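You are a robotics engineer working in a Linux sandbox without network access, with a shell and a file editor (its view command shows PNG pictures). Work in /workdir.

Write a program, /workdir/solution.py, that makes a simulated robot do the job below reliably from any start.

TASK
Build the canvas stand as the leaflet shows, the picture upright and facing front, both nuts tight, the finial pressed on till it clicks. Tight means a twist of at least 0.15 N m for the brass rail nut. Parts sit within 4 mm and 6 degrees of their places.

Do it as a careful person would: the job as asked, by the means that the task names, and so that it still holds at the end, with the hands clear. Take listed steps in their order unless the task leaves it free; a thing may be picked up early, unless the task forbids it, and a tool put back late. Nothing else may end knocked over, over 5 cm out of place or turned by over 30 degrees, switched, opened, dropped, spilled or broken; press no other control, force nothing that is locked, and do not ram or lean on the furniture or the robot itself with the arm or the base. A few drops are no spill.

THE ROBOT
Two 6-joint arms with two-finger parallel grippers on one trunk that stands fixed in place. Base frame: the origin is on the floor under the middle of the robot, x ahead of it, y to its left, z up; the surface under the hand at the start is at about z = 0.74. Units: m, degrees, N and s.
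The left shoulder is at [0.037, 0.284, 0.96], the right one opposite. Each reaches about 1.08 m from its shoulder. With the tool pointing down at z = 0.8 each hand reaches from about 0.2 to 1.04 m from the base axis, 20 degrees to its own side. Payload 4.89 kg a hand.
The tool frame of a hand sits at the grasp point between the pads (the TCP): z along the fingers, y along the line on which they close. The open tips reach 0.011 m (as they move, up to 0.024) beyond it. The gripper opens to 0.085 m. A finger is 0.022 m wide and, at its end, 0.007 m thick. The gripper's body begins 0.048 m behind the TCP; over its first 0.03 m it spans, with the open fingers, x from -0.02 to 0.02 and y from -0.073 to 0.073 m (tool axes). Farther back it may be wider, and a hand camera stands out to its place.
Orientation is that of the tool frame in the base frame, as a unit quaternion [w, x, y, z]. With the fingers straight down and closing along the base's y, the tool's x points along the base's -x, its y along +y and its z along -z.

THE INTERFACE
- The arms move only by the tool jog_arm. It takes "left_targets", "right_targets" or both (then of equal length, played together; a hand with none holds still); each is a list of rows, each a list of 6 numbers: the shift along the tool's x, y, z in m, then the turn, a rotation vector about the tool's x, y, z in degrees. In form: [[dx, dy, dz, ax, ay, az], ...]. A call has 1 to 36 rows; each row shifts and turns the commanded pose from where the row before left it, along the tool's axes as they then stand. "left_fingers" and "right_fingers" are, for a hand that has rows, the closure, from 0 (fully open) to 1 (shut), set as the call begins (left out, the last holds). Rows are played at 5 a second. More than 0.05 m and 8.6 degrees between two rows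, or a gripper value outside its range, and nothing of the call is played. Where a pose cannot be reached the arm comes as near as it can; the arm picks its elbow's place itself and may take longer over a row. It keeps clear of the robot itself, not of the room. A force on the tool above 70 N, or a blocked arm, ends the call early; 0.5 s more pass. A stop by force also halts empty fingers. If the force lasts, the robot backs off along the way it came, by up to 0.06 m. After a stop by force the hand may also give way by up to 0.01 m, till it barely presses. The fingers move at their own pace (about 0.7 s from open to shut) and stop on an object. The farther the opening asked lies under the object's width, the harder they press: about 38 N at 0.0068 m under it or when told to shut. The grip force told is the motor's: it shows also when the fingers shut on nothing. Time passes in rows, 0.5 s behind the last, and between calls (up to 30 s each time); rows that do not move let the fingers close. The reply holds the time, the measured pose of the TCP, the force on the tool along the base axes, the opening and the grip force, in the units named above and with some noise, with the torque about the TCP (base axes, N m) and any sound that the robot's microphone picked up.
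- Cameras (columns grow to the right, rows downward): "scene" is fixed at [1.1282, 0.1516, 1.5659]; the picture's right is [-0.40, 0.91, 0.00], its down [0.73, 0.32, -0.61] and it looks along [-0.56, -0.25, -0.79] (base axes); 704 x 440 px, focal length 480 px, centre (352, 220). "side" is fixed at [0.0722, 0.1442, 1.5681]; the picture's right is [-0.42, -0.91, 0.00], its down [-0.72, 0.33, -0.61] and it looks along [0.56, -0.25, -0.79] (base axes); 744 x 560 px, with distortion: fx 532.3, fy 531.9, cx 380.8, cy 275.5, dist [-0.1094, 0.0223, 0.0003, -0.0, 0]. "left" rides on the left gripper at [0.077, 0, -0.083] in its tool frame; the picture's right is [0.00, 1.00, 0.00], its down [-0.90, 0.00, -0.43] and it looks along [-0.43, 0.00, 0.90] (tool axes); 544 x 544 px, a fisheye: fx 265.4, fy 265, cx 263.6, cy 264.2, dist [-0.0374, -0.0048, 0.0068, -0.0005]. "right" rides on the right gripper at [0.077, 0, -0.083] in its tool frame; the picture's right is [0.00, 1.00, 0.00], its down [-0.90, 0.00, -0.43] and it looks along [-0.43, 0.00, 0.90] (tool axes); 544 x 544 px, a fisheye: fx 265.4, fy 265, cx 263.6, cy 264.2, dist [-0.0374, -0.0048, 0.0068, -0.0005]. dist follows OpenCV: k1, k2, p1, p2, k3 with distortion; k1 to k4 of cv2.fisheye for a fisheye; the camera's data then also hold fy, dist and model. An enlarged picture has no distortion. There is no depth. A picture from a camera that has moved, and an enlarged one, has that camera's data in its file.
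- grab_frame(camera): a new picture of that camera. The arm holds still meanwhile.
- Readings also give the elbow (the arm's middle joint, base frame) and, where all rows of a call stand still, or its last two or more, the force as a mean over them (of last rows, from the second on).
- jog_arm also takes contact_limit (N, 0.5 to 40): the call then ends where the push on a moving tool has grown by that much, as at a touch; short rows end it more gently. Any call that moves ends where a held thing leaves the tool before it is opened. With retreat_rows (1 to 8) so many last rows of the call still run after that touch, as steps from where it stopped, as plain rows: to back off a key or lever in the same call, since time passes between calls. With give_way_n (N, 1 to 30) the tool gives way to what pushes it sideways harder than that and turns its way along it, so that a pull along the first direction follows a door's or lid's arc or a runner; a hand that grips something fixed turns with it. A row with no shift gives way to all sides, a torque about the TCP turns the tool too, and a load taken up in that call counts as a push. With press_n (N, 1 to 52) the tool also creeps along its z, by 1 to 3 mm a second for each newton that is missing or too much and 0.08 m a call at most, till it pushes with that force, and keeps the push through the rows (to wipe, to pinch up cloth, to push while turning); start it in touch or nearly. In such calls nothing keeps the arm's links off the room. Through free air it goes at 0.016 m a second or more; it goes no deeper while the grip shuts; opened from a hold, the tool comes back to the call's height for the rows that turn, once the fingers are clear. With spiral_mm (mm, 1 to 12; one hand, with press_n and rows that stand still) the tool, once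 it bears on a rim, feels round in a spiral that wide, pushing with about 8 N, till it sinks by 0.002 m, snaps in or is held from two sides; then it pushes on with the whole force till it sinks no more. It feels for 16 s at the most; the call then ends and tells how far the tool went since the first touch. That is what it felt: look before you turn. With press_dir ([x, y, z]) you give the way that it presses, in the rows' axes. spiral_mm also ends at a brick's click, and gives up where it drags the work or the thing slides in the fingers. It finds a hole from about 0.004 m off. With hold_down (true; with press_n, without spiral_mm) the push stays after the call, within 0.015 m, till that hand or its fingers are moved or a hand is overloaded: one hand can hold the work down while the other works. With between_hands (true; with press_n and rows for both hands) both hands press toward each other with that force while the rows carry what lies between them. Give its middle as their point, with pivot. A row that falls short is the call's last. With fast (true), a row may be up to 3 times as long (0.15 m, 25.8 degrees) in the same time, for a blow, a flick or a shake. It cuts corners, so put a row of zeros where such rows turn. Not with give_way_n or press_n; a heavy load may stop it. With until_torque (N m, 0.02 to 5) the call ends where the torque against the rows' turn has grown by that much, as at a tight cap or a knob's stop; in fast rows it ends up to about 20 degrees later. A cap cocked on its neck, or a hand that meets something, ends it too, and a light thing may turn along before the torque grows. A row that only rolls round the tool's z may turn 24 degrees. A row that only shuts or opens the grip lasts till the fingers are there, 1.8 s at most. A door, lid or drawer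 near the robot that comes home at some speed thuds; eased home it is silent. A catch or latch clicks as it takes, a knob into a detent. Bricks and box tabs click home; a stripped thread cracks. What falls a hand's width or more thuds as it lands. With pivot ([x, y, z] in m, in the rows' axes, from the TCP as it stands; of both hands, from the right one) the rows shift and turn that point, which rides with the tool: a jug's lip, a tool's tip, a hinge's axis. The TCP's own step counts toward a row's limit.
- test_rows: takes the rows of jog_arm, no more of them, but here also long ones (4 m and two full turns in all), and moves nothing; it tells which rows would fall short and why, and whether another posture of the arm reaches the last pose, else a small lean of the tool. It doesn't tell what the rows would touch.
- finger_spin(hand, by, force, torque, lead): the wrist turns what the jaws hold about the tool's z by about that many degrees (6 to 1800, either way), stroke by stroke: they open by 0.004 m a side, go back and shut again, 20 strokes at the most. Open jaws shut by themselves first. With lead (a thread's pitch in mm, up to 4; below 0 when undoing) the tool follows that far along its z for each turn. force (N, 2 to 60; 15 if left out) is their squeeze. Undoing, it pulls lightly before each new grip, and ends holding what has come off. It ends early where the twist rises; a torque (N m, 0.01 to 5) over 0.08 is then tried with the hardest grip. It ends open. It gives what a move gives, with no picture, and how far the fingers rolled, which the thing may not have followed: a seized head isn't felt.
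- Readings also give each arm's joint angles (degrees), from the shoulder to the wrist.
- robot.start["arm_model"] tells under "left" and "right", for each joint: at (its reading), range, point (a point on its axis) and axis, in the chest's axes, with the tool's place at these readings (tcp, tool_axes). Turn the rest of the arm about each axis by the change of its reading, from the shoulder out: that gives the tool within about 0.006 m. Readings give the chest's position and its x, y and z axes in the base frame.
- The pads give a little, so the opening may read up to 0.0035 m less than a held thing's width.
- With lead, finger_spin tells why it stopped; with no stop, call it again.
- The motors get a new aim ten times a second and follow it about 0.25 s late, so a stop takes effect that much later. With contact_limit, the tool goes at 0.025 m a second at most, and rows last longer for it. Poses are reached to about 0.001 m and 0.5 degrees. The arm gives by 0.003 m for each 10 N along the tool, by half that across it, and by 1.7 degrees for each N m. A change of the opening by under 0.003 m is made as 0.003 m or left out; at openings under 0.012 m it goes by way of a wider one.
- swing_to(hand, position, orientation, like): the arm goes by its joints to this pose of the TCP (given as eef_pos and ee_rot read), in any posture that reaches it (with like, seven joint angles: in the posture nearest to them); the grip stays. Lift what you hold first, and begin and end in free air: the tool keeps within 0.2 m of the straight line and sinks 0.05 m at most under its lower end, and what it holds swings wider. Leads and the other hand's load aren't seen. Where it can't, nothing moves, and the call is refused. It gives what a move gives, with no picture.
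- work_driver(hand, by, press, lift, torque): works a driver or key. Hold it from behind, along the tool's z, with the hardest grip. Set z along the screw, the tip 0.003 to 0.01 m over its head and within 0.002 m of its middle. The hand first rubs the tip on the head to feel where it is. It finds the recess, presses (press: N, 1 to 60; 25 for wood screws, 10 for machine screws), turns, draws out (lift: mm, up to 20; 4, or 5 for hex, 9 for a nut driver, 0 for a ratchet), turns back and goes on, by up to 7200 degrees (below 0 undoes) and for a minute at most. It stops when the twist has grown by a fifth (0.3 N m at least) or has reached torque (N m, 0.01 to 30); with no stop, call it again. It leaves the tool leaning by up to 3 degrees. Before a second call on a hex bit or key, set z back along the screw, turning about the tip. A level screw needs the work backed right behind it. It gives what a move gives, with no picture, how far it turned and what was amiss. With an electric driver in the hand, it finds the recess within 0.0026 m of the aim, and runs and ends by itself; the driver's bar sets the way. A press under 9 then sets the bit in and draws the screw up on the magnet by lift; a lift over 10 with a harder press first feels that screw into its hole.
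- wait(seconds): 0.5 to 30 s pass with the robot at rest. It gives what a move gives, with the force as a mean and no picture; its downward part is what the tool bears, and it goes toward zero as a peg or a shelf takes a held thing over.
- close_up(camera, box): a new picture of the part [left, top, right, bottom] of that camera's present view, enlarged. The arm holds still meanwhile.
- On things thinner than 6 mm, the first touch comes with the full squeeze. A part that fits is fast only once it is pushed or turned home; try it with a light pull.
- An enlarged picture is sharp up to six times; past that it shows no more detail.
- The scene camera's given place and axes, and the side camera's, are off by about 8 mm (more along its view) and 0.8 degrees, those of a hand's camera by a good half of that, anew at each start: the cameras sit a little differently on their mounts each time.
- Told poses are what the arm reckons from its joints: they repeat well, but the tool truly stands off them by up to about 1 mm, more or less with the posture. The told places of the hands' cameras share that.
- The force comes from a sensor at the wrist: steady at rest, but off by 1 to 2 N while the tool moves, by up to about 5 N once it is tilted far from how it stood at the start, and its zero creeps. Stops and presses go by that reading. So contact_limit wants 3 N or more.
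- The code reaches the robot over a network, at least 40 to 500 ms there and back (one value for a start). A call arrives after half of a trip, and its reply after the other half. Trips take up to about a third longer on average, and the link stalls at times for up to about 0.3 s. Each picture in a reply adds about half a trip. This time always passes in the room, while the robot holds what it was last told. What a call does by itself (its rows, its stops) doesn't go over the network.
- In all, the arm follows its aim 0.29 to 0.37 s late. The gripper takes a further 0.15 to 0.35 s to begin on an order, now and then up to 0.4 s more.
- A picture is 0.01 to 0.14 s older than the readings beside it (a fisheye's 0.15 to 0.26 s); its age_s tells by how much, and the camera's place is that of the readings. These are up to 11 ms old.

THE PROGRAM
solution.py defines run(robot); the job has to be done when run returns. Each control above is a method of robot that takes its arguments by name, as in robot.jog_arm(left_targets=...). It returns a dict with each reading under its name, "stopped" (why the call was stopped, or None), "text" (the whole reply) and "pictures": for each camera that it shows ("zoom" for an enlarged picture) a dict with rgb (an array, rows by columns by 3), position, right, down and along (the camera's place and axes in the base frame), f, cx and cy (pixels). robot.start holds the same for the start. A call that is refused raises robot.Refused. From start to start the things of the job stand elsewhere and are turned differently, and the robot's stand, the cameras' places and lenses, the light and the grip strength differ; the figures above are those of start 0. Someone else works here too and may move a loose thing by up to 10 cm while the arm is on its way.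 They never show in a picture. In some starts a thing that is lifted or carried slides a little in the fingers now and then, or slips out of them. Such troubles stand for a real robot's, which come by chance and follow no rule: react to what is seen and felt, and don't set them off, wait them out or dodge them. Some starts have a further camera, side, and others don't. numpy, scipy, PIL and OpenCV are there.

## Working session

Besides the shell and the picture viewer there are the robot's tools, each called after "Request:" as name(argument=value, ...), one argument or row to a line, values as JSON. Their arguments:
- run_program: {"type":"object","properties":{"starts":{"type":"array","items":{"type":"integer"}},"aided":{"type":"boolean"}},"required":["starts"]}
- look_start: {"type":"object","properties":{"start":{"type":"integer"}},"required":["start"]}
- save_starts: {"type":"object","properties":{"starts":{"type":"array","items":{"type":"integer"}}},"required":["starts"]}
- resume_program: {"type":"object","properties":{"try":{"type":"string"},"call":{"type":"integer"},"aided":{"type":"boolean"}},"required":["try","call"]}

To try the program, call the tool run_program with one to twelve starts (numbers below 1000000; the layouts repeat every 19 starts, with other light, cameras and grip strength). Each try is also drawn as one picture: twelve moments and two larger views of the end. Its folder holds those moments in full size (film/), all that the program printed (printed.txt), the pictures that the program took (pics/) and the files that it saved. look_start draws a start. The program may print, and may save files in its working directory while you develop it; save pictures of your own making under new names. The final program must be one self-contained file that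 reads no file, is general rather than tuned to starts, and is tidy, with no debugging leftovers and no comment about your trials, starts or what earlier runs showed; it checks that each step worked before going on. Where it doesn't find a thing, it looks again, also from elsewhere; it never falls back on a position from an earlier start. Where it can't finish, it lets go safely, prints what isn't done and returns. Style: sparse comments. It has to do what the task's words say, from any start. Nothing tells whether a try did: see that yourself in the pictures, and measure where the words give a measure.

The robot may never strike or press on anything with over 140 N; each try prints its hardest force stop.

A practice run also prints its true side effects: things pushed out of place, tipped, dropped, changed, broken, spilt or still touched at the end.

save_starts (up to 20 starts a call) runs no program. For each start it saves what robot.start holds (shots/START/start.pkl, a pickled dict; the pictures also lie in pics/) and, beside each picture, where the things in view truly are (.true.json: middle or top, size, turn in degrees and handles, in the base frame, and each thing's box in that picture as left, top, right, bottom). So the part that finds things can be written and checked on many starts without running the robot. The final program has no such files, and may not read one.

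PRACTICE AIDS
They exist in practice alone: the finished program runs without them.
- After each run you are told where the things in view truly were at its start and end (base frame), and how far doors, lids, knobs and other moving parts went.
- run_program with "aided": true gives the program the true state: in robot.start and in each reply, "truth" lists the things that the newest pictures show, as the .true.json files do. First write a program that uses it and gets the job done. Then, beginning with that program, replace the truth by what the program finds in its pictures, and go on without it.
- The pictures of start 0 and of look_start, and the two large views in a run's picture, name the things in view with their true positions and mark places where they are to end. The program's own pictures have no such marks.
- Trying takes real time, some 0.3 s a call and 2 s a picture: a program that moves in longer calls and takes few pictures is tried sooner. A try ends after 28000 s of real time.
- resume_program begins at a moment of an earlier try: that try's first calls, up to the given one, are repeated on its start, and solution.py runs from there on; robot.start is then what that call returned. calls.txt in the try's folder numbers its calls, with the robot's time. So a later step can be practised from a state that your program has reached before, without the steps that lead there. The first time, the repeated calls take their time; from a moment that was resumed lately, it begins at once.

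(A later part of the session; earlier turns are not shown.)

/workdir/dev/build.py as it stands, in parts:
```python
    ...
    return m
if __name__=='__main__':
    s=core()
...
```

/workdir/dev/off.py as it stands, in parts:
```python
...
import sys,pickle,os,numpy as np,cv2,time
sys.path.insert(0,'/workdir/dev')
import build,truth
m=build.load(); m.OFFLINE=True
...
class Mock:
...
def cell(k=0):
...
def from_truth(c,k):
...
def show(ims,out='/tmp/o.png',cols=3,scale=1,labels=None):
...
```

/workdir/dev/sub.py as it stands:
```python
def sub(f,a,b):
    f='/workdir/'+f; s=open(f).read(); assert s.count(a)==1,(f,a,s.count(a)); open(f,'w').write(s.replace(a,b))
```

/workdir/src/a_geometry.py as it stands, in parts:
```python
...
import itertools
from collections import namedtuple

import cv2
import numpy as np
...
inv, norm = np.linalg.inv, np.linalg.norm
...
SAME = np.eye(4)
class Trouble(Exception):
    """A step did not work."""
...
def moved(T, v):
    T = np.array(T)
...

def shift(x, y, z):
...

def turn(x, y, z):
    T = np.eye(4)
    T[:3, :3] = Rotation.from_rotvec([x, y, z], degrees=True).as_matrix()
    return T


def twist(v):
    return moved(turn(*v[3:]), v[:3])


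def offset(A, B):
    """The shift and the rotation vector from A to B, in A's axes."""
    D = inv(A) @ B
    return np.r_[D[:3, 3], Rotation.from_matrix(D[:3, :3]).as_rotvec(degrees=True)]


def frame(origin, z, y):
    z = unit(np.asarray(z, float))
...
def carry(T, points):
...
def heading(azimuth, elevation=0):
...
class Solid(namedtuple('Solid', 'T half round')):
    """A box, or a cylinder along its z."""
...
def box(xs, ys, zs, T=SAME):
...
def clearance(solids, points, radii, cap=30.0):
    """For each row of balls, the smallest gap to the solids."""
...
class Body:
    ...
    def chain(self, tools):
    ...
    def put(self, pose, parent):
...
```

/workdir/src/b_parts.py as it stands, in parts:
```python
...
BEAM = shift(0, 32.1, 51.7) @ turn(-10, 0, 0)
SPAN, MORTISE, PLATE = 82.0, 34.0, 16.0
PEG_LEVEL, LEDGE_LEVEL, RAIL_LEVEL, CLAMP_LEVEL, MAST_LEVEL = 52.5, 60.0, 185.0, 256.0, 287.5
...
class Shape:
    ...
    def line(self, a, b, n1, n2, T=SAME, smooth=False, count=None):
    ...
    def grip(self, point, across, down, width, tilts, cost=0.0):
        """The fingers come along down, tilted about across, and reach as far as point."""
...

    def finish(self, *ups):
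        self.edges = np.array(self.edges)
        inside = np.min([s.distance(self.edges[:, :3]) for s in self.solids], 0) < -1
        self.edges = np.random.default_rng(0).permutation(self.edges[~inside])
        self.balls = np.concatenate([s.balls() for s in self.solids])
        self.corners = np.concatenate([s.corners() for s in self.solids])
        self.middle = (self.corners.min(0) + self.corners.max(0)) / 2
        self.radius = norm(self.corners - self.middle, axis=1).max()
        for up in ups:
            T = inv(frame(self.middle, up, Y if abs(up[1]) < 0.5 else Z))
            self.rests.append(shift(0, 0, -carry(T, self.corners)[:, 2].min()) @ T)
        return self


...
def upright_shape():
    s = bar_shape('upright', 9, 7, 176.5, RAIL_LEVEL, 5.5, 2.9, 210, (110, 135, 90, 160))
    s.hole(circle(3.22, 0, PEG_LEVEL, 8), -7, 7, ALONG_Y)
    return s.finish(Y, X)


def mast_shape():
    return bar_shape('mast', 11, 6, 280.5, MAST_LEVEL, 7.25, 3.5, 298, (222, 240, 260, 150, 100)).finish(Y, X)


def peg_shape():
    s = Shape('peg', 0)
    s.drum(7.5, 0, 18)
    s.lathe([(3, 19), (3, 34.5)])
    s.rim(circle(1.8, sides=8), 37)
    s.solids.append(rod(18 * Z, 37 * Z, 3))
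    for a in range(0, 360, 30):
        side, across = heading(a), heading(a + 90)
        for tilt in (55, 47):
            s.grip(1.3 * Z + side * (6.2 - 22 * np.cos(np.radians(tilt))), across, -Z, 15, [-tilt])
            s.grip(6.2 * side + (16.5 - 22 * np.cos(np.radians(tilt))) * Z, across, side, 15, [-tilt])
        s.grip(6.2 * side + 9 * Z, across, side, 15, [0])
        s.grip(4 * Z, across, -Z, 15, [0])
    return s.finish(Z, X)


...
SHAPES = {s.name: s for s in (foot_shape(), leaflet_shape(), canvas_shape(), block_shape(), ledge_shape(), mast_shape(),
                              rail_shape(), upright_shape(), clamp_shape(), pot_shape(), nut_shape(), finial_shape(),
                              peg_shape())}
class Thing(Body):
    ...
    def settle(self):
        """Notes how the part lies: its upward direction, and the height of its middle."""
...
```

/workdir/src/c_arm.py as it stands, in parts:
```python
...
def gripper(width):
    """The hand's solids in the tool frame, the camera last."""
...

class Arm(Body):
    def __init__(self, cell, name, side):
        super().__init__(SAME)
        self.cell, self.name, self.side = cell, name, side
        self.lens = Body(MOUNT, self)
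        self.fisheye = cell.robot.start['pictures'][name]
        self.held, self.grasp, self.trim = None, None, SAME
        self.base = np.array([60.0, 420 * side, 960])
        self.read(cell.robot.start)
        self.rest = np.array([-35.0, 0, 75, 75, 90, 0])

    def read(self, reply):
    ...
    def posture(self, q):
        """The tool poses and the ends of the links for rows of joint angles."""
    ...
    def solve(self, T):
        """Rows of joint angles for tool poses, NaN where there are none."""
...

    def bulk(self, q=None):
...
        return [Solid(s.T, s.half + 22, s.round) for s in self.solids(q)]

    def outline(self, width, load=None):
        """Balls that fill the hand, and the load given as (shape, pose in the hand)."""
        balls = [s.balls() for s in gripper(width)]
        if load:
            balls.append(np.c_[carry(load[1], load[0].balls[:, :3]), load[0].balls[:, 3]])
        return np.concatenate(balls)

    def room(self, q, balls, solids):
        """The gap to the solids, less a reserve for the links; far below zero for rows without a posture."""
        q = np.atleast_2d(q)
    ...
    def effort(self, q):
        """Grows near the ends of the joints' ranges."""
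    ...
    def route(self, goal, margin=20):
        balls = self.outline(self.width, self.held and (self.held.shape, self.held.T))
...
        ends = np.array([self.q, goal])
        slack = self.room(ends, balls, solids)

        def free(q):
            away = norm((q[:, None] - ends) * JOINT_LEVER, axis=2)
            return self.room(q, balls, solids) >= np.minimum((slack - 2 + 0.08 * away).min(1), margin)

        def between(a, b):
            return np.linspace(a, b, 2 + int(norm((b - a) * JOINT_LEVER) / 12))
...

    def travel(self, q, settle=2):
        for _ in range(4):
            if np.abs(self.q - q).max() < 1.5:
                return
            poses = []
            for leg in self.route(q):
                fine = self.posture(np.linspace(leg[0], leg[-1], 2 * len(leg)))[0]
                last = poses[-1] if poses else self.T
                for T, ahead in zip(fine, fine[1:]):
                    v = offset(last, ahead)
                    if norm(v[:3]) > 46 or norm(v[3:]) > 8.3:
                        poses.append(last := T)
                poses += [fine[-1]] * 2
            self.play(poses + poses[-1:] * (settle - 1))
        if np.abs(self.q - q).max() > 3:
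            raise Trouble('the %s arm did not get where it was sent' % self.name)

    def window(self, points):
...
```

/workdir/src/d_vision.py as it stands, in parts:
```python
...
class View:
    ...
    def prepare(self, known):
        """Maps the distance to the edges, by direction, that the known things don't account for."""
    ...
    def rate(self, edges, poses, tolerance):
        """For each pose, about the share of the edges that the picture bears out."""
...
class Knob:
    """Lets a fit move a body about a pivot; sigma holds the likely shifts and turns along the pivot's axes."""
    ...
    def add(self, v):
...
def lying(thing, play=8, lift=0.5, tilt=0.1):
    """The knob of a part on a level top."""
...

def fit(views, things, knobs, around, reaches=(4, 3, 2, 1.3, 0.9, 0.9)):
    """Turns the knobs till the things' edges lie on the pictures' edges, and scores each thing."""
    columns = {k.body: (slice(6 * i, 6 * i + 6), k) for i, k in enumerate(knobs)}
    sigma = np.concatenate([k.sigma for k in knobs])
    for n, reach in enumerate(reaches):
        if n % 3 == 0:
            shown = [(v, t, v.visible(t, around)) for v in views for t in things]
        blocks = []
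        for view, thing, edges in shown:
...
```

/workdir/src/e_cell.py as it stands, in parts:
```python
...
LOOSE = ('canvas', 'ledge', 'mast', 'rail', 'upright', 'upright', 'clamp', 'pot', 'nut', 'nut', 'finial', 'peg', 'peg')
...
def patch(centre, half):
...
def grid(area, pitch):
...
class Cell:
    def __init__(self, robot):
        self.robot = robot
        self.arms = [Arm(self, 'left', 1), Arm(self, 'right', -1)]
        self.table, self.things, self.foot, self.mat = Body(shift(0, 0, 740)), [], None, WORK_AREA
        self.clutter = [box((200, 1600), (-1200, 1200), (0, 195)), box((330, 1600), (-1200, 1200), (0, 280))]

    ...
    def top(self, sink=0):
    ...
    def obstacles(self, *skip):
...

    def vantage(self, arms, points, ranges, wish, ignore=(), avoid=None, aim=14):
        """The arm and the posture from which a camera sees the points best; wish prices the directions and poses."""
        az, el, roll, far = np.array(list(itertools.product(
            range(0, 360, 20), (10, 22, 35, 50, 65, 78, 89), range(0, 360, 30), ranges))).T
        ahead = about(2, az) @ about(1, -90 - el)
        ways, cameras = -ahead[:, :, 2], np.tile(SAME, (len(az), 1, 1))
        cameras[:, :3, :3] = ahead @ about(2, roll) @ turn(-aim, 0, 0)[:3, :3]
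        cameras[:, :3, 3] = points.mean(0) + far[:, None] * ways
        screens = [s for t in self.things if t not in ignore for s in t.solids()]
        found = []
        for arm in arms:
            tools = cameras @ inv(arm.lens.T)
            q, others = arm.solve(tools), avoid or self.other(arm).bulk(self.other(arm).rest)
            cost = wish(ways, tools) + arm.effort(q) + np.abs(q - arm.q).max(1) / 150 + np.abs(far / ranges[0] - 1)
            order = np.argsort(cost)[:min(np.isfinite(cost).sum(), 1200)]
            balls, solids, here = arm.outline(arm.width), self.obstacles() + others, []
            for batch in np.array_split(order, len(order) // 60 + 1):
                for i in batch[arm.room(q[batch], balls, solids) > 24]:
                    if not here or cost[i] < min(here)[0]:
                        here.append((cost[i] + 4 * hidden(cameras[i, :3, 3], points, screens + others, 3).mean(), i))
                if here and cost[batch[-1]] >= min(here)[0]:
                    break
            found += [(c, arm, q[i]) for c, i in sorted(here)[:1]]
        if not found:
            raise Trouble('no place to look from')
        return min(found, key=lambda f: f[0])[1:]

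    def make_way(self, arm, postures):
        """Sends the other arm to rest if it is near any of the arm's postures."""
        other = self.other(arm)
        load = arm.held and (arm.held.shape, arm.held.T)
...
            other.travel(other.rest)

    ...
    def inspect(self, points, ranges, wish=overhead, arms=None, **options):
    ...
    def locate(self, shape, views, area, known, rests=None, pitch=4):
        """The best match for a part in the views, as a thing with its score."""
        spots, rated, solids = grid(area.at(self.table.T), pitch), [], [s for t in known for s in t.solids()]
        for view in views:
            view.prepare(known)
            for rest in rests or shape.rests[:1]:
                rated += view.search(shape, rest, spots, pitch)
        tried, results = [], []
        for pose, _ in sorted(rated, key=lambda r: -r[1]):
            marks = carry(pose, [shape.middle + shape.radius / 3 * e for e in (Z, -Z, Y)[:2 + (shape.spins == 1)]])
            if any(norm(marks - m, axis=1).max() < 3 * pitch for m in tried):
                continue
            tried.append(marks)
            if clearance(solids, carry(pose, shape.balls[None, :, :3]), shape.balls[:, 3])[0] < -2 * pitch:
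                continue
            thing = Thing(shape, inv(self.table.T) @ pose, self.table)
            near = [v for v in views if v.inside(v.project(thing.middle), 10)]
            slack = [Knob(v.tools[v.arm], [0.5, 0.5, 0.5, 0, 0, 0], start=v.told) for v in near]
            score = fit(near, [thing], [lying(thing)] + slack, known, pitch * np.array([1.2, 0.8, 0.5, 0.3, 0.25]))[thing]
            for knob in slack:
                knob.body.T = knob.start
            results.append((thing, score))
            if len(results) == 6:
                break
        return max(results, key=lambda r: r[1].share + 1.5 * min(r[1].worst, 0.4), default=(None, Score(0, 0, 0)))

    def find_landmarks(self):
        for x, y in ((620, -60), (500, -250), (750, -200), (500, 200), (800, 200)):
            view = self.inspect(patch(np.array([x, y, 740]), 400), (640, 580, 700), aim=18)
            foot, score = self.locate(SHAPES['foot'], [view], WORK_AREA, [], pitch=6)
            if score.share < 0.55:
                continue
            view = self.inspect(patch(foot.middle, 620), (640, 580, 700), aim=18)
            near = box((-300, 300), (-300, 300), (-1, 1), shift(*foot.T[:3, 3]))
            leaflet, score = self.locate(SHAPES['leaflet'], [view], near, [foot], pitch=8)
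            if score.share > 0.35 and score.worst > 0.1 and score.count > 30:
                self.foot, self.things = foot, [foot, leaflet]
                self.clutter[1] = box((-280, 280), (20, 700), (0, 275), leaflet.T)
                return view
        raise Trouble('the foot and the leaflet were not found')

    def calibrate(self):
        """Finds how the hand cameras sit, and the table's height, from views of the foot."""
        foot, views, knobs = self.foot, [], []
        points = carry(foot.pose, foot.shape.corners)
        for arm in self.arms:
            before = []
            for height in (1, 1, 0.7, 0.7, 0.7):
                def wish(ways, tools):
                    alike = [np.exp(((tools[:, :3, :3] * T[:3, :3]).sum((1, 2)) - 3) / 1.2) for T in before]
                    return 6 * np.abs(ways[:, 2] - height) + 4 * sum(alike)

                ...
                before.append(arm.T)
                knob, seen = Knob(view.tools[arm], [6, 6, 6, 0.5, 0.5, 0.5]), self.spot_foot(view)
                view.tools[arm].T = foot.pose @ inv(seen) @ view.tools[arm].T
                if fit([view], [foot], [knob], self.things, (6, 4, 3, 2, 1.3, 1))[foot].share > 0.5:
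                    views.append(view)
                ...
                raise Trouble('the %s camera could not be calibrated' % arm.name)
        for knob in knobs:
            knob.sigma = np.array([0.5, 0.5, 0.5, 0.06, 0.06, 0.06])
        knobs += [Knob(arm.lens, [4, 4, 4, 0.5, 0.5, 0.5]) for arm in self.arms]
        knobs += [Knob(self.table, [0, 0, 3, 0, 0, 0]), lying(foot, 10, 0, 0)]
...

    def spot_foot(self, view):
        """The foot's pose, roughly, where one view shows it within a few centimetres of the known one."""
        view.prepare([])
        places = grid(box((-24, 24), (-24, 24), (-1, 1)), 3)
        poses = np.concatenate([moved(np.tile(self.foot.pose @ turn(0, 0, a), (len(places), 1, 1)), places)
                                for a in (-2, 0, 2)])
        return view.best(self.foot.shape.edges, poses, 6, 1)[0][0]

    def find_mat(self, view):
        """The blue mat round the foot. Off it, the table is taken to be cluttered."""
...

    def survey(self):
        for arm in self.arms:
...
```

```bash
cd /workdir && cat > /tmp/e.py <<'E'
import sys; sys.path.insert(0,'/workdir/dev')
from sub import sub
sub('src/a_geometry.py',"from collections import namedtuple\n","from collections import namedtuple\nfrom functools import lru_cache\n")
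sub('src/a_geometry.py','''def turn(x, y, z):
    T = np.eye(4)
    T[:3, :3] = Rotation.from_rotvec([x, y, z], degrees=True).as_matrix()
    return T


def twist(v):
    return moved(turn(*v[3:]), v[:3])
''','''def twist(v):
    """The pose for a shift and a rotation vector; also for rows of them."""
    v = np.asarray(v, float)
    T = np.tile(SAME, v.shape[:-1] + (1, 1))
    T[..., :3, :3] = Rotation.from_rotvec(v[..., 3:], degrees=True).as_matrix()
    return moved(T, v[..., :3])


def turn(x, y, z):
    return twist((0, 0, 0, x, y, z))
''')
sub('src/c_arm.py','''

class Arm(Body):''','''

@lru_cache(64)
def gripper_balls(width):
    return np.concatenate([s.balls() for s in gripper(width)])


class Arm(Body):''')
sub('src/c_arm.py','''    def bulk(self, q=None):
        """What the other arm has to keep out of."""
        return [Solid(s.T, s.half + 22, s.round) for s in self.solids(q)]

    def outline(self, width, load=None):
        """Balls that fill the hand, and the load given as (shape, pose in the hand)."""
        balls = [s.balls() for s in gripper(width)]
        if load:
            balls.append(np.c_[carry(load[1], load[0].balls[:, :3]), load[0].balls[:, 3]])
        return np.concatenate(balls)
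''','''    def bulk(self, q=None):
        """What the other arm has to keep out of."""
        load = self.held.solids(self.posture(self.q if q is None else q)[0][0] @ self.held.T) if self.held else []
        return [Solid(s.T, s.half + 22, s.round) for s in self.solids(q) + load]

    def outline(self):
        """Balls that fill the hand and what it holds."""
        balls = gripper_balls(round(self.width))
        if self.held:
            load = self.held.shape.balls
            return np.r_[balls, np.c_[carry(self.held.T, load[:, :3]), load[:, 3]]]
        return balls
''')
sub('src/c_arm.py','''        balls = self.outline(self.width, self.held and (self.held.shape, self.held.T))
        solids = self.cell.obstacles(self.held) + self.cell.other(self).bulk()
''','''        balls, solids = self.outline(), self.cell.obstacles(self.held) + self.cell.other(self).bulk()
''')
sub('src/c_arm.py','''    def travel(self, q, settle=2):
        for _ in range(4):
            if np.abs(self.q - q).max() < 1.5:
                return
            poses = []
            for leg in self.route(q):
                fine = self.posture(np.linspace(leg[0], leg[-1], 2 * len(leg)))[0]
                last = poses[-1] if poses else self.T
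                for T, ahead in zip(fine, fine[1:]):
                    v = offset(last, ahead)
                    if norm(v[:3]) > 46 or norm(v[3:]) > 8.3:
                        poses.append(last := T)
                poses += [fine[-1]] * 2
            self.play(poses + poses[-1:] * (settle - 1))
        if np.abs(self.q - q).max() > 3:
            raise Trouble('the %s arm did not get where it was sent' % self.name)
''','''    def nudge(self, v, step=25, **options):
        return self.line(moved(self.T, v), step, **options)

    def travel(self, q, settle=2):
        for _ in range(3):
            if np.abs(self.q - q).max() < 1.5:
                return
            poses = [self.T]
            for leg in self.route(q):
                fine = self.posture(np.linspace(leg[0], leg[-1], 2 * len(leg)))[0]
                for T, ahead in zip(fine, fine[1:]):
                    v = offset(poses[-1], ahead)
                    if norm(v[:3]) > 46 or norm(v[3:]) > 8.3:
                        poses.append(T)
                poses += [fine[-1]] * 2
            self.play(poses[1:] + poses[-1:] * (settle - 1))
            if norm(self.force) > 14:
                reached = np.argmin([norm(offset(self.T, T)) for T in poses])
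                self.line(poses[max(reached - 3, 0)])
                raise Trouble('the %s arm met something on its way' % self.name)
        if np.abs(self.q - q).max() > 3:
            raise Trouble('the %s arm did not get where it was sent' % self.name)
''')
sub('src/e_cell.py','''    def vantage(self, arms, points, ranges, wish, ignore=(), avoid=None, aim=14):
        """The arm and the posture from which a camera sees the points best; wish prices the directions and poses."""
''','''    def vantage(self, arms, points, ranges, wish, ignore=(), beside=(), aim=14):
        """The arm and the posture from which a camera sees the points best.

        wish prices the directions and tool poses; beside lists postures of the other arm, which else is at rest.
        """
''')
sub('src/e_cell.py','''            q, others = arm.solve(tools), avoid or self.other(arm).bulk(self.other(arm).rest)
''','''            q, other = arm.solve(tools), self.other(arm)
            postures = list(beside) or [other.rest]
''')
sub('src/e_cell.py','''            balls, solids, here = arm.outline(arm.width), self.obstacles() + others, []
''','''            balls, solids, here = arm.outline(), self.obstacles() + [s for p in postures for s in other.bulk(p)], []
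            hiding = screens + other.solids(postures[0])
''')
sub('src/e_cell.py',"points, screens + others, 3).mean()","points, hiding, 1).mean()")
sub('src/e_cell.py','''        other = self.other(arm)
        load = arm.held and (arm.held.shape, arm.held.T)
        if arm.room(postures, arm.outline(arm.width, load), other.bulk()).min() < 20:
''','''        other = self.other(arm)
        if arm.room(postures, arm.outline(), other.bulk()).min() < 20:
''')
sub('src/e_cell.py','''    def spot_foot(self, view):
        """The foot's pose, roughly, where one view shows it within a few centimetres of the known one."""
        view.prepare([])
        places = grid(box((-24, 24), (-24, 24), (-1, 1)), 3)
        poses = np.concatenate([moved(np.tile(self.foot.pose @ turn(0, 0, a), (len(places), 1, 1)), places)
                                for a in (-2, 0, 2)])
        return view.best(self.foot.shape.edges, poses, 6, 1)[0][0]

''','')
sub('src/e_cell.py','''                knob, seen = Knob(view.tools[arm], [6, 6, 6, 0.5, 0.5, 0.5]), self.spot_foot(view)
''','''                knob = Knob(view.tools[arm], [6, 6, 6, 0.5, 0.5, 0.5])
                seen = foot.parent.pose @ spot([view], Knob(foot, [8, 8, 0, 0, 0, 0.7]), [])
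''')
sub('src/d_vision.py','''def fit(views,''','''def spot(views, knob, known, span=3):
    """The place of the knob's thing, roughly, where it may be too far off for a fit."""
    thing, rng = knob.body, np.random.default_rng(0)
    for view in views:
        view.prepare(known)
    edges, T = thing.shape.edges[:250], thing.T
    for scale, tolerance in ((span, 6), (span / 4, 3)):
        tried = T @ knob.pivot @ twist(rng.uniform(-scale, scale, (2000, 6)) * knob.sigma) @ inv(knob.pivot)
        parents = [thing.chain(v.tools)[-2][1] for v in views]
        T = tried[np.argmax(sum(v.rate(edges, P @ tried, tolerance) for v, P in zip(views, parents)))]
    return T


def fit(views,''')
sub('src/e_cell.py',"[0.5, 0.5, 0.5, 0, 0, 0], start=v.told)","self.slack, start=v.told)")
sub('src/e_cell.py',"        self.clutter = [box((200","        self.slack = [3, 3, 3, 0.5, 0.5, 0.5]\n        self.clutter = [box((200")
sub('src/e_cell.py','''        for knob in knobs:
            knob.sigma = np.array([0.5, 0.5, 0.5, 0.06, 0.06, 0.06])
''','''        self.slack = np.array([0.5, 0.5, 0.5, 0.06, 0.06, 0.06])
        for knob in knobs:
            knob.sigma = self.slack
''')
sub('src/e_cell.py',"score.share > 0.35 and score.worst > 0.1 and score.count > 30","score.share > 0.45 and score.worst > 0.3 and score.count > 90")
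s=open('/workdir/src/e_cell.py').read()
i=s.index('    def survey(self):')
s=s[:i]+'''    def missing(self):
        names = list(LOOSE)
        for thing in self.things:
            if thing.shape.name in names:
                names.remove(thing.shape.name)
        return names

    def gather(self, views, area, tumbled=False):
        """Adds the missing parts that the views show."""
        failed = set()
        for name in self.missing():
            if name in failed:
                continue
            shape = SHAPES[name]
            thing, score = self.locate(shape, views, area, self.things, shape.rests if tumbled else None)
            if score.share > 0.55 and score.worst > 0.3 and score.count > 20:
                self.things.append(thing)
                if name == 'canvas' and not any(t.shape.name == 'block' for t in self.things):
                    self.things.append(Thing(SHAPES['block'], thing.T @ shift(0, 0, -8), self.table))
            else:
                failed.add(name)

    def sweep(self, tumbled=False):
        """Looks over the whole mat for the missing parts, from above and then from the sides."""
        area = Solid(self.mat.T, self.mat.half + [70, 30, 0], False)
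        count = int(area.half[0] // 130) + 1
        for way, half in ((Z, 225), (heading(90, 55), 260), (heading(180, 60), 260), (heading(45, 70), 200)):
            if self.missing():
                self.gather([self.inspect(patch(carry(self.table.T @ area.T, (x, 0, 0)), half), (470, 420, 530),
                                          lambda ways, tools: 4 * (1 - ways @ way), aim=18)
                             for x in np.linspace(-1, 1, count) * (area.half[0] - 170)], area, tumbled or way is not Z)

    def survey(self):
        for arm in self.arms:
            arm.nudge(max(1130 - arm.T[2, 3], 0) * Z, 45)
        overview = self.find_landmarks()
        self.calibrate()
        leaflet = self.things[1]
        fit([overview], [leaflet], [lying(leaflet)], self.things, (12, 8, 5, 3, 2))
        self.find_mat(overview)
        canvas, score = self.locate(SHAPES['canvas'], [overview], self.mat, self.things)
        if score.share > 0.5:
            self.things += [canvas, Thing(SHAPES['block'], canvas.T @ shift(0, 0, -8), self.table)]
        self.sweep()
        (x, y, _), T = self.mat.half + [70, 30, 0], self.mat.T
        self.clutter[:1] = [box((-x - 600, -x), (-900, 900), (0, 70), T), box((x, x + 600), (-900, 900), (0, 70), T),
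                            box((-900, 900), (y, y + 900), (0, 70), T)]
'''
open('/workdir/src/e_cell.py','w').write(s)
E
python3 /tmp/e.py
cat > src/f_plan.py <<'E'
# Where the parts belong, and how the hands can get them there

HOVER, OPENING = 22, 12
Move = namedtuple('Move', 'cost arm part spin grip stop')


class Seat:
    """A part's place on the foot.

    The part goes in along way, in its own axes, and meets a rim at each of the distances from home in rims.
    anchors pairs the seats that guide it with points at which they do; play is how it may sit, as for a knob.
    It is pushed with touch (N) on its way in, and with push at the end.
    """

    def __init__(self, foot, name, nominal, rims, anchors=(), way=-Z, play=(1, 1, 1, 1.5, 1.5, 1.5), touch=6, push=10):
        self.foot, self.shape, self.nominal, self.rims, self.anchors = foot, SHAPES[name], nominal, rims, anchors
        self.way, self.play, self.touch, self.push, self.part = way, np.array(play, float), touch, push, None

    @property
    def pose(self):
        nominal = self.foot.pose @ self.nominal
        rows, misses = [0.01 * np.eye(6)], [np.zeros(6)]
        for guide, point in self.anchors:
            stray = inv(nominal) @ guide.part.pose @ inv(guide.nominal) @ self.nominal if guide else SAME
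            rows.append(np.c_[np.eye(3), np.radians(np.cross(np.eye(3), point)).T])
            misses.append(carry(stray, point) - point)
        return nominal @ twist(np.linalg.lstsq(np.concatenate(rows), np.concatenate(misses), rcond=None)[0])

    @property
    def inward(self):
        return self.pose[:3, :3] @ self.way

    def before(self, distance):
        return moved(self.pose, -distance * self.inward)

    def distance(self, part):
        return (self.pose[:3, 3] - part.pose[:3, 3]) @ self.inward

    def knob(self, scale=1):
        return Knob(self.part, scale * self.play, start=inv(self.part.parent.pose) @ self.pose)


def leaflet_steps(foot):
    """The seats in the leaflet's order."""
    def level(x, y, z):
        return BEAM @ shift(x, y, z - MORTISE)

    def along(guide, *heights, x=0):
        return [(guide, (x + dx, 0, z)) for z in heights for dx in (-5, 5)]

    sides, standing = (-SPAN, SPAN), (0.25, 0.25, 0.6, 0.6, 0.6, 0.6)
    uprights = [Seat(foot, 'upright', level(x, 0, 0), [MORTISE], play=standing, push=15) for x in sides]
    pegs = [Seat(foot, 'peg', u.nominal @ frame((0, -25, PEG_LEVEL), Y, Z), [19], along(u, 18, 32), Z,
                 (0.4, 0.4, 1, 1.5, 1.5, 0), 3, 3) for u in uprights]
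    ledge, rail = (Seat(foot, name, level(0, 0, z), rims, [a for u, x in zip(uprights, sides) for a in along(u, 0, rims[-1], x=x)],
                        touch=touch, push=touch)
                   for name, z, rims, touch in (('ledge', LEDGE_LEVEL, [150, 125], 4), ('rail', RAIL_LEVEL, [25], 6)))
    nuts = [Seat(foot, 'nut', level(x, 0, RAIL_LEVEL + 14), [11], along(u, -50, 11), play=(0.4, 0.4, 1, 1, 1, 0), touch=3)
            for u, x in zip(uprights, sides)]
    mast = Seat(foot, 'mast', level(0, 0, 0), [RAIL_LEVEL + 14, LEDGE_LEVEL + 16, MORTISE],
                along(None, MORTISE) + along(rail, RAIL_LEVEL + 7), play=standing, push=15)
    canvas = Seat(foot, 'canvas', level(0, -23.5, LEDGE_LEVEL + 16), [8], along(ledge, 0) + along(rail, 116),
                  play=(2, 2, 1, 1.5, 1, 1.5), touch=4, push=3)
    clamp = Seat(foot, 'clamp', level(0, 0, CLAMP_LEVEL), [42, 31.5], along(mast, 0, 31.5), touch=4, push=4)
    pot = Seat(foot, 'pot', shift(0, -56.1, PLATE), [8], play=(1.5, 1.5, 1, 1, 1, 0), touch=4, push=3)
    finial = Seat(foot, 'finial', level(0, 0, MAST_LEVEL), [10.5], along(mast, -50, 10), play=(0.4, 0.4, 1, 1.5, 1.5, 0), push=25)
    return uprights + pegs + [ledge, rail] + nuts + [mast, canvas, clamp, pot, finial]


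class Planner(Cell):
    def access(self, arm, part, tools, widths, out, reach):
        """The cost of each tool pose on the part: open fingers come along the tool, shut ones go along out."""
        stops = [(moved(tools, d * out), 0) for d in np.linspace(0, reach, 2 + int(reach // 30))]
        stops += [(tools @ shift(0, 0, -d), OPENING) for d in (0, 20, 45, 70)]
        q = arm.solve(np.array([T for T, _ in stops])).reshape(len(stops), -1, 6)
        cost = np.where(np.abs(q - q[0]).max((0, 2)) < 60, arm.effort(q).max(0), np.inf)
        other, gaps = self.other(arm), np.full(len(tools), 30.0)
        solids = self.standing(part) + other.bulk(other.rest)[:7]
        for width in set(widths):
            balls = gripper_balls(width)
            lowest = (tools[:, 2, :3] @ balls[:, :3].T - balls[:, 3]).min(1) + tools[:, 2, 3] - self.table.T[2, 3]
            cost[(widths == width) & (lowest < 0)] = np.inf
            for k, (_, extra) in enumerate(stops):
                alive = np.flatnonzero((widths == width) & np.isfinite(cost) & (gaps > 2))
                if len(alive):
                    gaps[alive] = np.minimum(gaps[alive], arm.room(q[k, alive], gripper_balls(width + extra), solids + [self.top(12)]))
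        return np.where(gaps > 2, cost + 2 * np.maximum(1 - gaps / 12, 0) ** 2, np.inf)

    def holds(self, arm, part, poses, grips, out=Z, reach=50):
        """The costs of the grips, a row for each of the part's poses."""
        if not grips:
            return np.zeros((len(poses), 0))
        tools = (np.array(poses)[:, None] @ np.array([g.T for g in grips])).reshape(-1, 4, 4)
        widths = np.tile([g.width for g in grips], len(poses))
        _, first, back = np.unique(np.c_[tools.reshape(-1, 16), widths].round(2) + 0.0, True, True, axis=0)
        return self.access(arm, part, tools[first], widths[first], out, reach)[back].reshape(len(poses), -1)

    def stops(self, part):
        """Poses in which the part can be laid down on the mat, the roomiest first."""
        shape, rng = part.shape, np.random.default_rng(0)
        places = grid(Solid(self.table.T @ self.mat.T, self.mat.half - [20, 20, 0], False), 15)
        count = 3000
        poses = moved(twist(np.pad(rng.uniform(0, 360, (count, 1)), ((0, 0), (5, 0)))) @ rng.choice(shape.rests[:shape.firm], count),
                      rng.choice(places, count) * [1, 1, 0] + self.table.T[:3, 3])
        points = shape.balls[:, :3] @ poses[:, :3, :3].transpose(0, 2, 1) + poses[:, None, :3, 3]
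        mat = Solid(self.table.T @ self.mat.T, self.mat.half + [0, 0, 500], False)
        gaps = np.minimum(clearance(self.standing(part), points, shape.balls[:, 3], 50), 15 - mat.distance(points).max(1))
        return poses[np.argsort(-gaps - rng.uniform(0, 15, count))][np.sort(-gaps) < -12]

    def plan(self, seat, parts, shunned):
        """The next move toward the seat: straight there, or to a stop from where a better grip is to be had."""
        shape, grips = seat.shape, seat.shape.grips
        steps = shape.spins or 12
        spins = [turn(0, 0, 360 * k / steps) for k in range(steps)]
        price = np.array([g.cost for g in grips])
        ends = {arm: price + self.holds(arm, None, [seat.pose], grips, -seat.inward, seat.rims[0] + HOVER)[0]
                + [shunned.count((arm, g.T.tobytes())) for g in grips] for arm in self.arms}

        def finish(part, poses):
            """For each pose, the best move from there to the seat."""
            best = [Move(np.inf, *[None] * 5)] * len(poses)
            for arm, end in ends.items():
                usable = np.flatnonzero(np.isfinite(end))
                costs = self.holds(arm, part, [T @ s for T in poses for s in spins], [grips[i] for i in usable]) + end[usable]
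                for n, table in enumerate(costs.reshape(len(poses), len(spins), -1) if len(usable) else ()):
                    k, i = np.unravel_index(table.argmin(), table.shape)
                    if table[k, i] < best[n].cost:
                        best[n] = Move(table[k, i], arm, part, spins[k], grips[usable[i]], None)
            return best

        best = min((finish(part, [part.pose])[0] for part in parts), key=lambda m: m.cost)
        for part in parts if best.cost > 4 else ():
            starts = {arm: self.holds(arm, part, [part.pose], grips)[0] for arm in self.arms}
            stops = self.stops(part)
            for n in range(0, min(len(stops), 60 if best.arm else 400), 20):
                if n >= 60 and best.arm:
                    break
                batch = stops[n:n + 20]
                rest = np.array([m.cost for m in finish(part, batch)])
                batch, rest = batch[np.isfinite(rest)], rest[np.isfinite(rest)]
                for arm, start in starts.items() if len(batch) else ():
                    usable = np.flatnonzero(np.isfinite(start))
                    costs = self.holds(arm, part, [T @ s for T in batch for s in spins], [grips[i] for i in usable])
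                    costs = (costs + start[usable] + 0.2 * price[usable]).reshape(len(batch), len(spins), -1) + rest[:, None, None] + 2
                    if costs.size and costs.min() < best.cost:
                        j, k, i = np.unravel_index(costs.argmin(), costs.shape)
                        best = Move(costs.min(), arm, part, SAME, grips[usable[i]], batch[j] @ spins[k])
        if not best.arm:
            raise Trouble('no grip gets the %s to its place' % shape.name)
        return best
E
python3 - <<'E'
import sys; sys.path.insert(0,'/workdir/dev')
from sub import sub
sub('src/b_parts.py','''    def finish(self, *ups):
''','''    def finish(self, *ups, firm=1):
        """ups are the directions that may point up when the part lies loose; it is laid down in the first firm ways."""
        self.firm = firm
''')
sub('src/b_parts.py',"    return s.finish(Z, X)\n","    return s.finish(Z, X, firm=2)\n")
sub('src/b_parts.py',"    return s.finish(Y, X)\n","    return s.finish(Y, X, firm=2)\n")
sub('src/b_parts.py',"(222, 240, 260, 150, 100)).finish(Y, X)","(222, 240, 260, 150, 100)).finish(Y, X, firm=2)")
E
cat > dev/plan_test.py <<'E'
import sys; sys.path.insert(0,'/workdir/dev')
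from off import *
m.log=lambda *a:None
def describe(mv):
    g=mv.grip; P=mv.part.pose@mv.spin@g.T
    return '%s%.1f'%(mv.arm.name[0].upper(),mv.cost)
def one(k,verbose=False):
    r=Mock(k); c=m.Planner(r); r.cell=c; from_truth(c,k)
    if not any(t.shape.name=='block' for t in c.things):
        cv=[t for t in c.things if t.shape.name=='canvas'][0]; c.things.append(m.Thing(m.SHAPES['block'],cv.T@m.shift(0,0,-8),c.table))
    c.mat=m.box((-338,338),(-157,157),(-1,1),m.shift(c.foot.T[0,3],c.foot.T[1,3]+42,0)@m.turn(0,0,180))
    (x,y,_),T=c.mat.half+[70,30,0],c.mat.T
    c.clutter=[m.box((-x-600,-x),(-900,900),(0,70),T),m.box((x,x+600),(-900,900),(0,70),T),m.box((-900,900),(y,y+900),(0,70),T),m.box((-280,280),(20,700),(0,275),c.things[1].T)]
    seats=m.leaflet_steps(c.foot); out=[]; t0=time.time()
    for s in seats:
        parts=[t for t in c.things if t.shape is s.shape and not t.seat]; txt=s.shape.name[:3]+':'
        for _ in range(3):
            try: mv=c.plan(s,parts,[])
            except m.Trouble as e: txt+='FAIL'; mv=None; break
            txt+=describe(mv)
            if verbose:
                P=mv.part.pose@mv.spin@mv.grip.T; E=(s.pose if mv.stop is None else mv.stop)@mv.grip.T
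                print(s.shape.name,describe(mv),'w',mv.grip.width,'at',mv.grip.T[:3,3],'pick z',P[:3,2].round(2).tolist(),'cam',P[:3,0].round(1).tolist(),'| end z',E[:3,2].round(2).tolist(),'cam',E[:3,0].round(1).tolist(),E[:3,3],mv.arm.solve(E)[0].round())
            if mv.stop is None: break
            txt+='>'; mv.part.put(mv.stop,c.table); mv.part.settle()
        p=mv.part if mv else parts[0]; p.put(s.pose,c.foot); p.seat=s; s.part=p; out.append(txt)
    print(k,' '.join(out),'%.0fs'%(time.time()-t0),flush=True)
if __name__=='__main__':
    ks=[int(a) for a in sys.argv[1:] if a!='v']
    for k in ks: one(k,'v' in sys.argv)
E
python3 dev/plan_test.py 0 v
```

```text
upright L1.0 w 18 at [  0.  -19.4 110. ] pick z [-0.0, -0.0, -1.0] cam [0.1, 1.0, -0.0] | end z [0.03, -0.98, -0.17] cam [-0.0, 0.2, -1.0] [ 676.9 -207.3  869.9] [ 22.  70.  66. 203.  26. -21.]
upright L3.9 w 18 at [  0.  -21.4  89. ] pick z [0.02, -0.26, -0.97] cam [-0.1, 1.0, -0.3] | end z [0.01, -0.26, -0.97] cam [-0.0, 1.0, -0.3] [746.5 -79.  768.4] [ 23.  58.  62. 126.  76. -64.]
upright L1.0 w 18 at [  0.  -21.4  91. ] pick z [-0.01, 0.26, -0.97] cam [-0.0, 1.0, 0.3] | end z [0.03, -0.91, -0.42] cam [-0.0, 0.4, -0.9] [ 512.8 -207.8  851.6] [ 30.  52.  99. 200.  40. -34.]
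ledge L3.3 w 57 at [ 20.  -12.5  22.7] pick z [0.0, 0.0, -1.0] cam [0.0, -1.0, 0.0] | end z [0.0, 0.0, -1.0] cam [-0.3, 1.0, 0.0] [ 756.6 -105.7  762.7] [ 28.  67.  42. 108.  90. -46.]
ledge R0.5 w 6.5 at [  0.  -37.8  41.1] pick z [0.0, 0.0, -1.0] cam [-0.3, 1.0, 0.0] | end z [-0.01, 0.17, -0.98] cam [-1.0, -0.0, -0.0] [ 594.2 -190.6  864.3] [  6.  21. 109. 131.  80.   4.]
rail R0.3 w 28 at [-0.9  0.  27.9] pick z [0.03, 0.26, -0.97] cam [0.1, 1.0, 0.3] | end z [-0.26, 0.16, -0.95] cam [-1.0, -0.1, 0.3] [ 597.1 -247.1  967.9] [ 0. 19. 92. 95. 81. -5.]
nut R1.1 w 26.3 at [ 0.  0. 28.] pick z [0.0, 0.0, -1.0] cam [0.1, -1.0, 0.0] | end z [-0.01, 0.17, -0.98] cam [-1.0, -0.3, -0.0] [ 678.2 -246.7  981.8] [ -0.  21.  89. 110.  80. -17.]
nut R1.6 w 26.3 at [ 0.7 -1.1 29.3] pick z [-0.21, -0.27, -0.94] cam [-0.6, -0.8, 0.3] | end z [0.18, -0.12, -0.98] cam [0.5, -0.8, 0.2] [ 513.7 -251.6  983.2] [   9.   -1.  119.  126.   98. -113.]
mast R2.6 w 22 at [  0.  -20.2 150. ] pick z [-0.0, -0.0, -1.0] cam [0.0, 1.0, -0.0] | end z [0.0, 0.0, -1.0] cam [0.5, -0.9, 0.0] [ 836.5 -154.1  766.2] [  10.   58.   59.  117.   90. -110.]
mast L0.3 w 22 at [  0.  -22.5 242.6] pick z [0.24, -0.44, -0.87] cam [0.4, -0.8, 0.5] | end z [0.03, -0.77, -0.64] cam [-0.0, 0.6, -0.8] [ 595.6 -230.1 1001. ] [ 30.  38.  81. 152.  50. -45.]
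canvas R1.1 w 16 at [ 46.    0.  181.4] pick z [0.0, 0.0, -1.0] cam [0.4, 0.9, 0.0] | end z [-0.01, 0.17, -0.98] cam [-1.0, -0.0, 0.0] [ 549.7 -233.3 1015.8] [  1.   3. 106. 109.  80.  -1.]
clamp R0.4 w 56 at [  0.  -13.   19.9] pick z [0.0, 0.0, -1.0] cam [-0.5, -0.9, 0.0] | end z [-0.01, 0.17, -0.98] cam [-1.0, -0.0, -0.0] [ 596.1 -245.3 1032.2] [ -0.   8.  98. 106.  80.  -2.]
pot L0.0 w 45 at [ 0.   0.  41.9] pick z [0.0, 0.0, -1.0] cam [-0.9, -0.5, 0.0] | end z [0.0, 0.0, -1.0] cam [-0.0, 1.0, 0.0] [ 592.  -127.9  797.9] [ 36.  48.  73. 121.  90. -52.]
finial R0.4 w 24.2 at [ 0.   0.  27.1] pick z [0.0, 0.0, -1.0] cam [0.5, -0.9, 0.0] | end z [-0.01, 0.17, -0.98] cam [-1.0, -0.0, -0.0] [ 596.8 -264.8 1068.1] [ -2.   7.  94. 100.  80.  -4.]
0 upr:L1.0 upr:L3.9>L1.0 peg:FAIL peg:FAIL led:L3.3>R0.5 rai:R0.3 nut:R1.1 nut:R1.6 mas:R2.6>L0.3 can:R1.1 cla:R0.4 pot:L0.0 fin:R0.4 7s
```

```bash
cd /workdir && cat >> dev/plan_test.py <<'E'
def setup(k,upto):
    r=Mock(k); c=m.Planner(r); r.cell=c; from_truth(c,k)
    c.mat=m.box((-338,338),(-157,157),(-1,1),m.shift(c.foot.T[0,3],c.foot.T[1,3]+42,0)@m.turn(0,0,180))
    (x,y,_),T=c.mat.half+[70,30,0],c.mat.T
    c.clutter=[m.box((-x-600,-x),(-900,900),(0,70),T),m.box((x,x+600),(-900,900),(0,70),T),m.box((-900,900),(y,y+900),(0,70),T),m.box((-280,280),(20,700),(0,275),c.things[1].T)]
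    seats=m.leaflet_steps(c.foot)
    for s in seats[:upto]:
        p=[t for t in c.things if t.shape is s.shape and not t.seat][0]; p.put(s.pose,c.foot); p.seat=s; s.part=p
    return c,seats
E
cat > /tmp/a.py <<'E'
import sys; sys.path.insert(0,'/workdir/dev')
from plan_test import *
c,seats=setup(0,2); G=m.SHAPES['peg'].grips
for s in seats[2:4]:
  for a in c.arms:
    e=c.holds(a,None,[s.pose],G,-s.inward,41)[0]
    print(a.name,[(i%12,i//12*30,round(e[i],1)) for i in np.flatnonzero(np.isfinite(e))])
for i in range(12): print(i,G[i].T[:3,3],G[i].T[:3,2].round(2).tolist(),G[i].T[:3,0].round(2).tolist())
pegs=[t for t in c.things if t.shape.name=='peg']
for p in pegs:
  for a in c.arms:
    e=c.holds(a,p,[p.pose],G)[0]; print(a.name,sorted(set(i%12 for i in np.flatnonzero(np.isfinite(e)))))
P=m.shift(760,-100,740)@m.SHAPES['peg'].rests[1]; print(P)
c.things=[t for t in c.things if t.shape.name not in('mast','rail')]
for yaw in (0,90,180,270):
    P=m.shift(760,-100,740)@m.turn(0,0,yaw)@m.SHAPES['peg'].rests[1]
    e=c.holds(c.arms[0],p,[P],G)[0]; print([(i%12,i//12*30) for i in np.flatnonzero(np.isfinite(e))])
E
python3 /tmp/a.py | sed 's/np.int64//g;s/np.float64//g'
```

```text
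left []
right []
left []
right []
0 [-20.2   0.   24.3] [0.82, -0.0, -0.57] [-0.57, 0.0, -0.82]
1 [-20.2   0.   24.3] [0.82, -0.0, -0.57] [0.57, 0.0, 0.82]
2 [-16.8   0.   -9.9] [0.57, 0.0, 0.82] [0.82, 0.0, -0.57]
3 [-16.8   0.   -9.9] [0.57, 0.0, 0.82] [-0.82, 0.0, 0.57]
4 [-19.2   0.   26. ] [0.73, -0.0, -0.68] [-0.68, 0.0, -0.73]
5 [-19.2   0.   26. ] [0.73, -0.0, -0.68] [0.68, 0.0, 0.73]
6 [-18.5   0.   -8.9] [0.68, 0.0, 0.73] [0.73, 0.0, -0.68]
7 [-18.5   0.   -8.9] [0.68, 0.0, 0.73] [-0.73, 0.0, 0.68]
8 [-18.3   0.    9. ] [1.0, 0.0, 0.0] [0.0, 0.0, -1.0]
9 [-18.3   0.    9. ] [1.0, 0.0, 0.0] [0.0, 0.0, 1.0]
10 [ 0.   0.  28.5] [0.0, 0.0, -1.0] [-1.0, 0.0, 0.0]
11 [ 0.   0.  28.5] [0.0, 0.0, -1.0] [1.0, 0.0, 0.0]
left [(1), (4), (5), (10), (11)]
right [(10), (11)]
left [(1), (4), (5), (10), (11)]
right [(1), (4), (5), (10), (11)]
[[   0.     0.    -1.   778.5]
 [   0.     1.     0.  -100. ]
 [   1.     0.     0.   747.1]
 [   0.     0.     0.     1. ]]
[((0), (180)), ((1), (180)), ((4), (180)), ((8), (180)), ((9), (180))]
[((3), (180)), ((6), (180)), ((7), (180)), ((8), (180)), ((9), (180))]
[((7), (180)), ((8), (180)), ((9), (180))]
[((0), (180)), ((1), (180)), ((4), (180)), ((5), (180)), ((8), (180)), ((9), (180))]
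```

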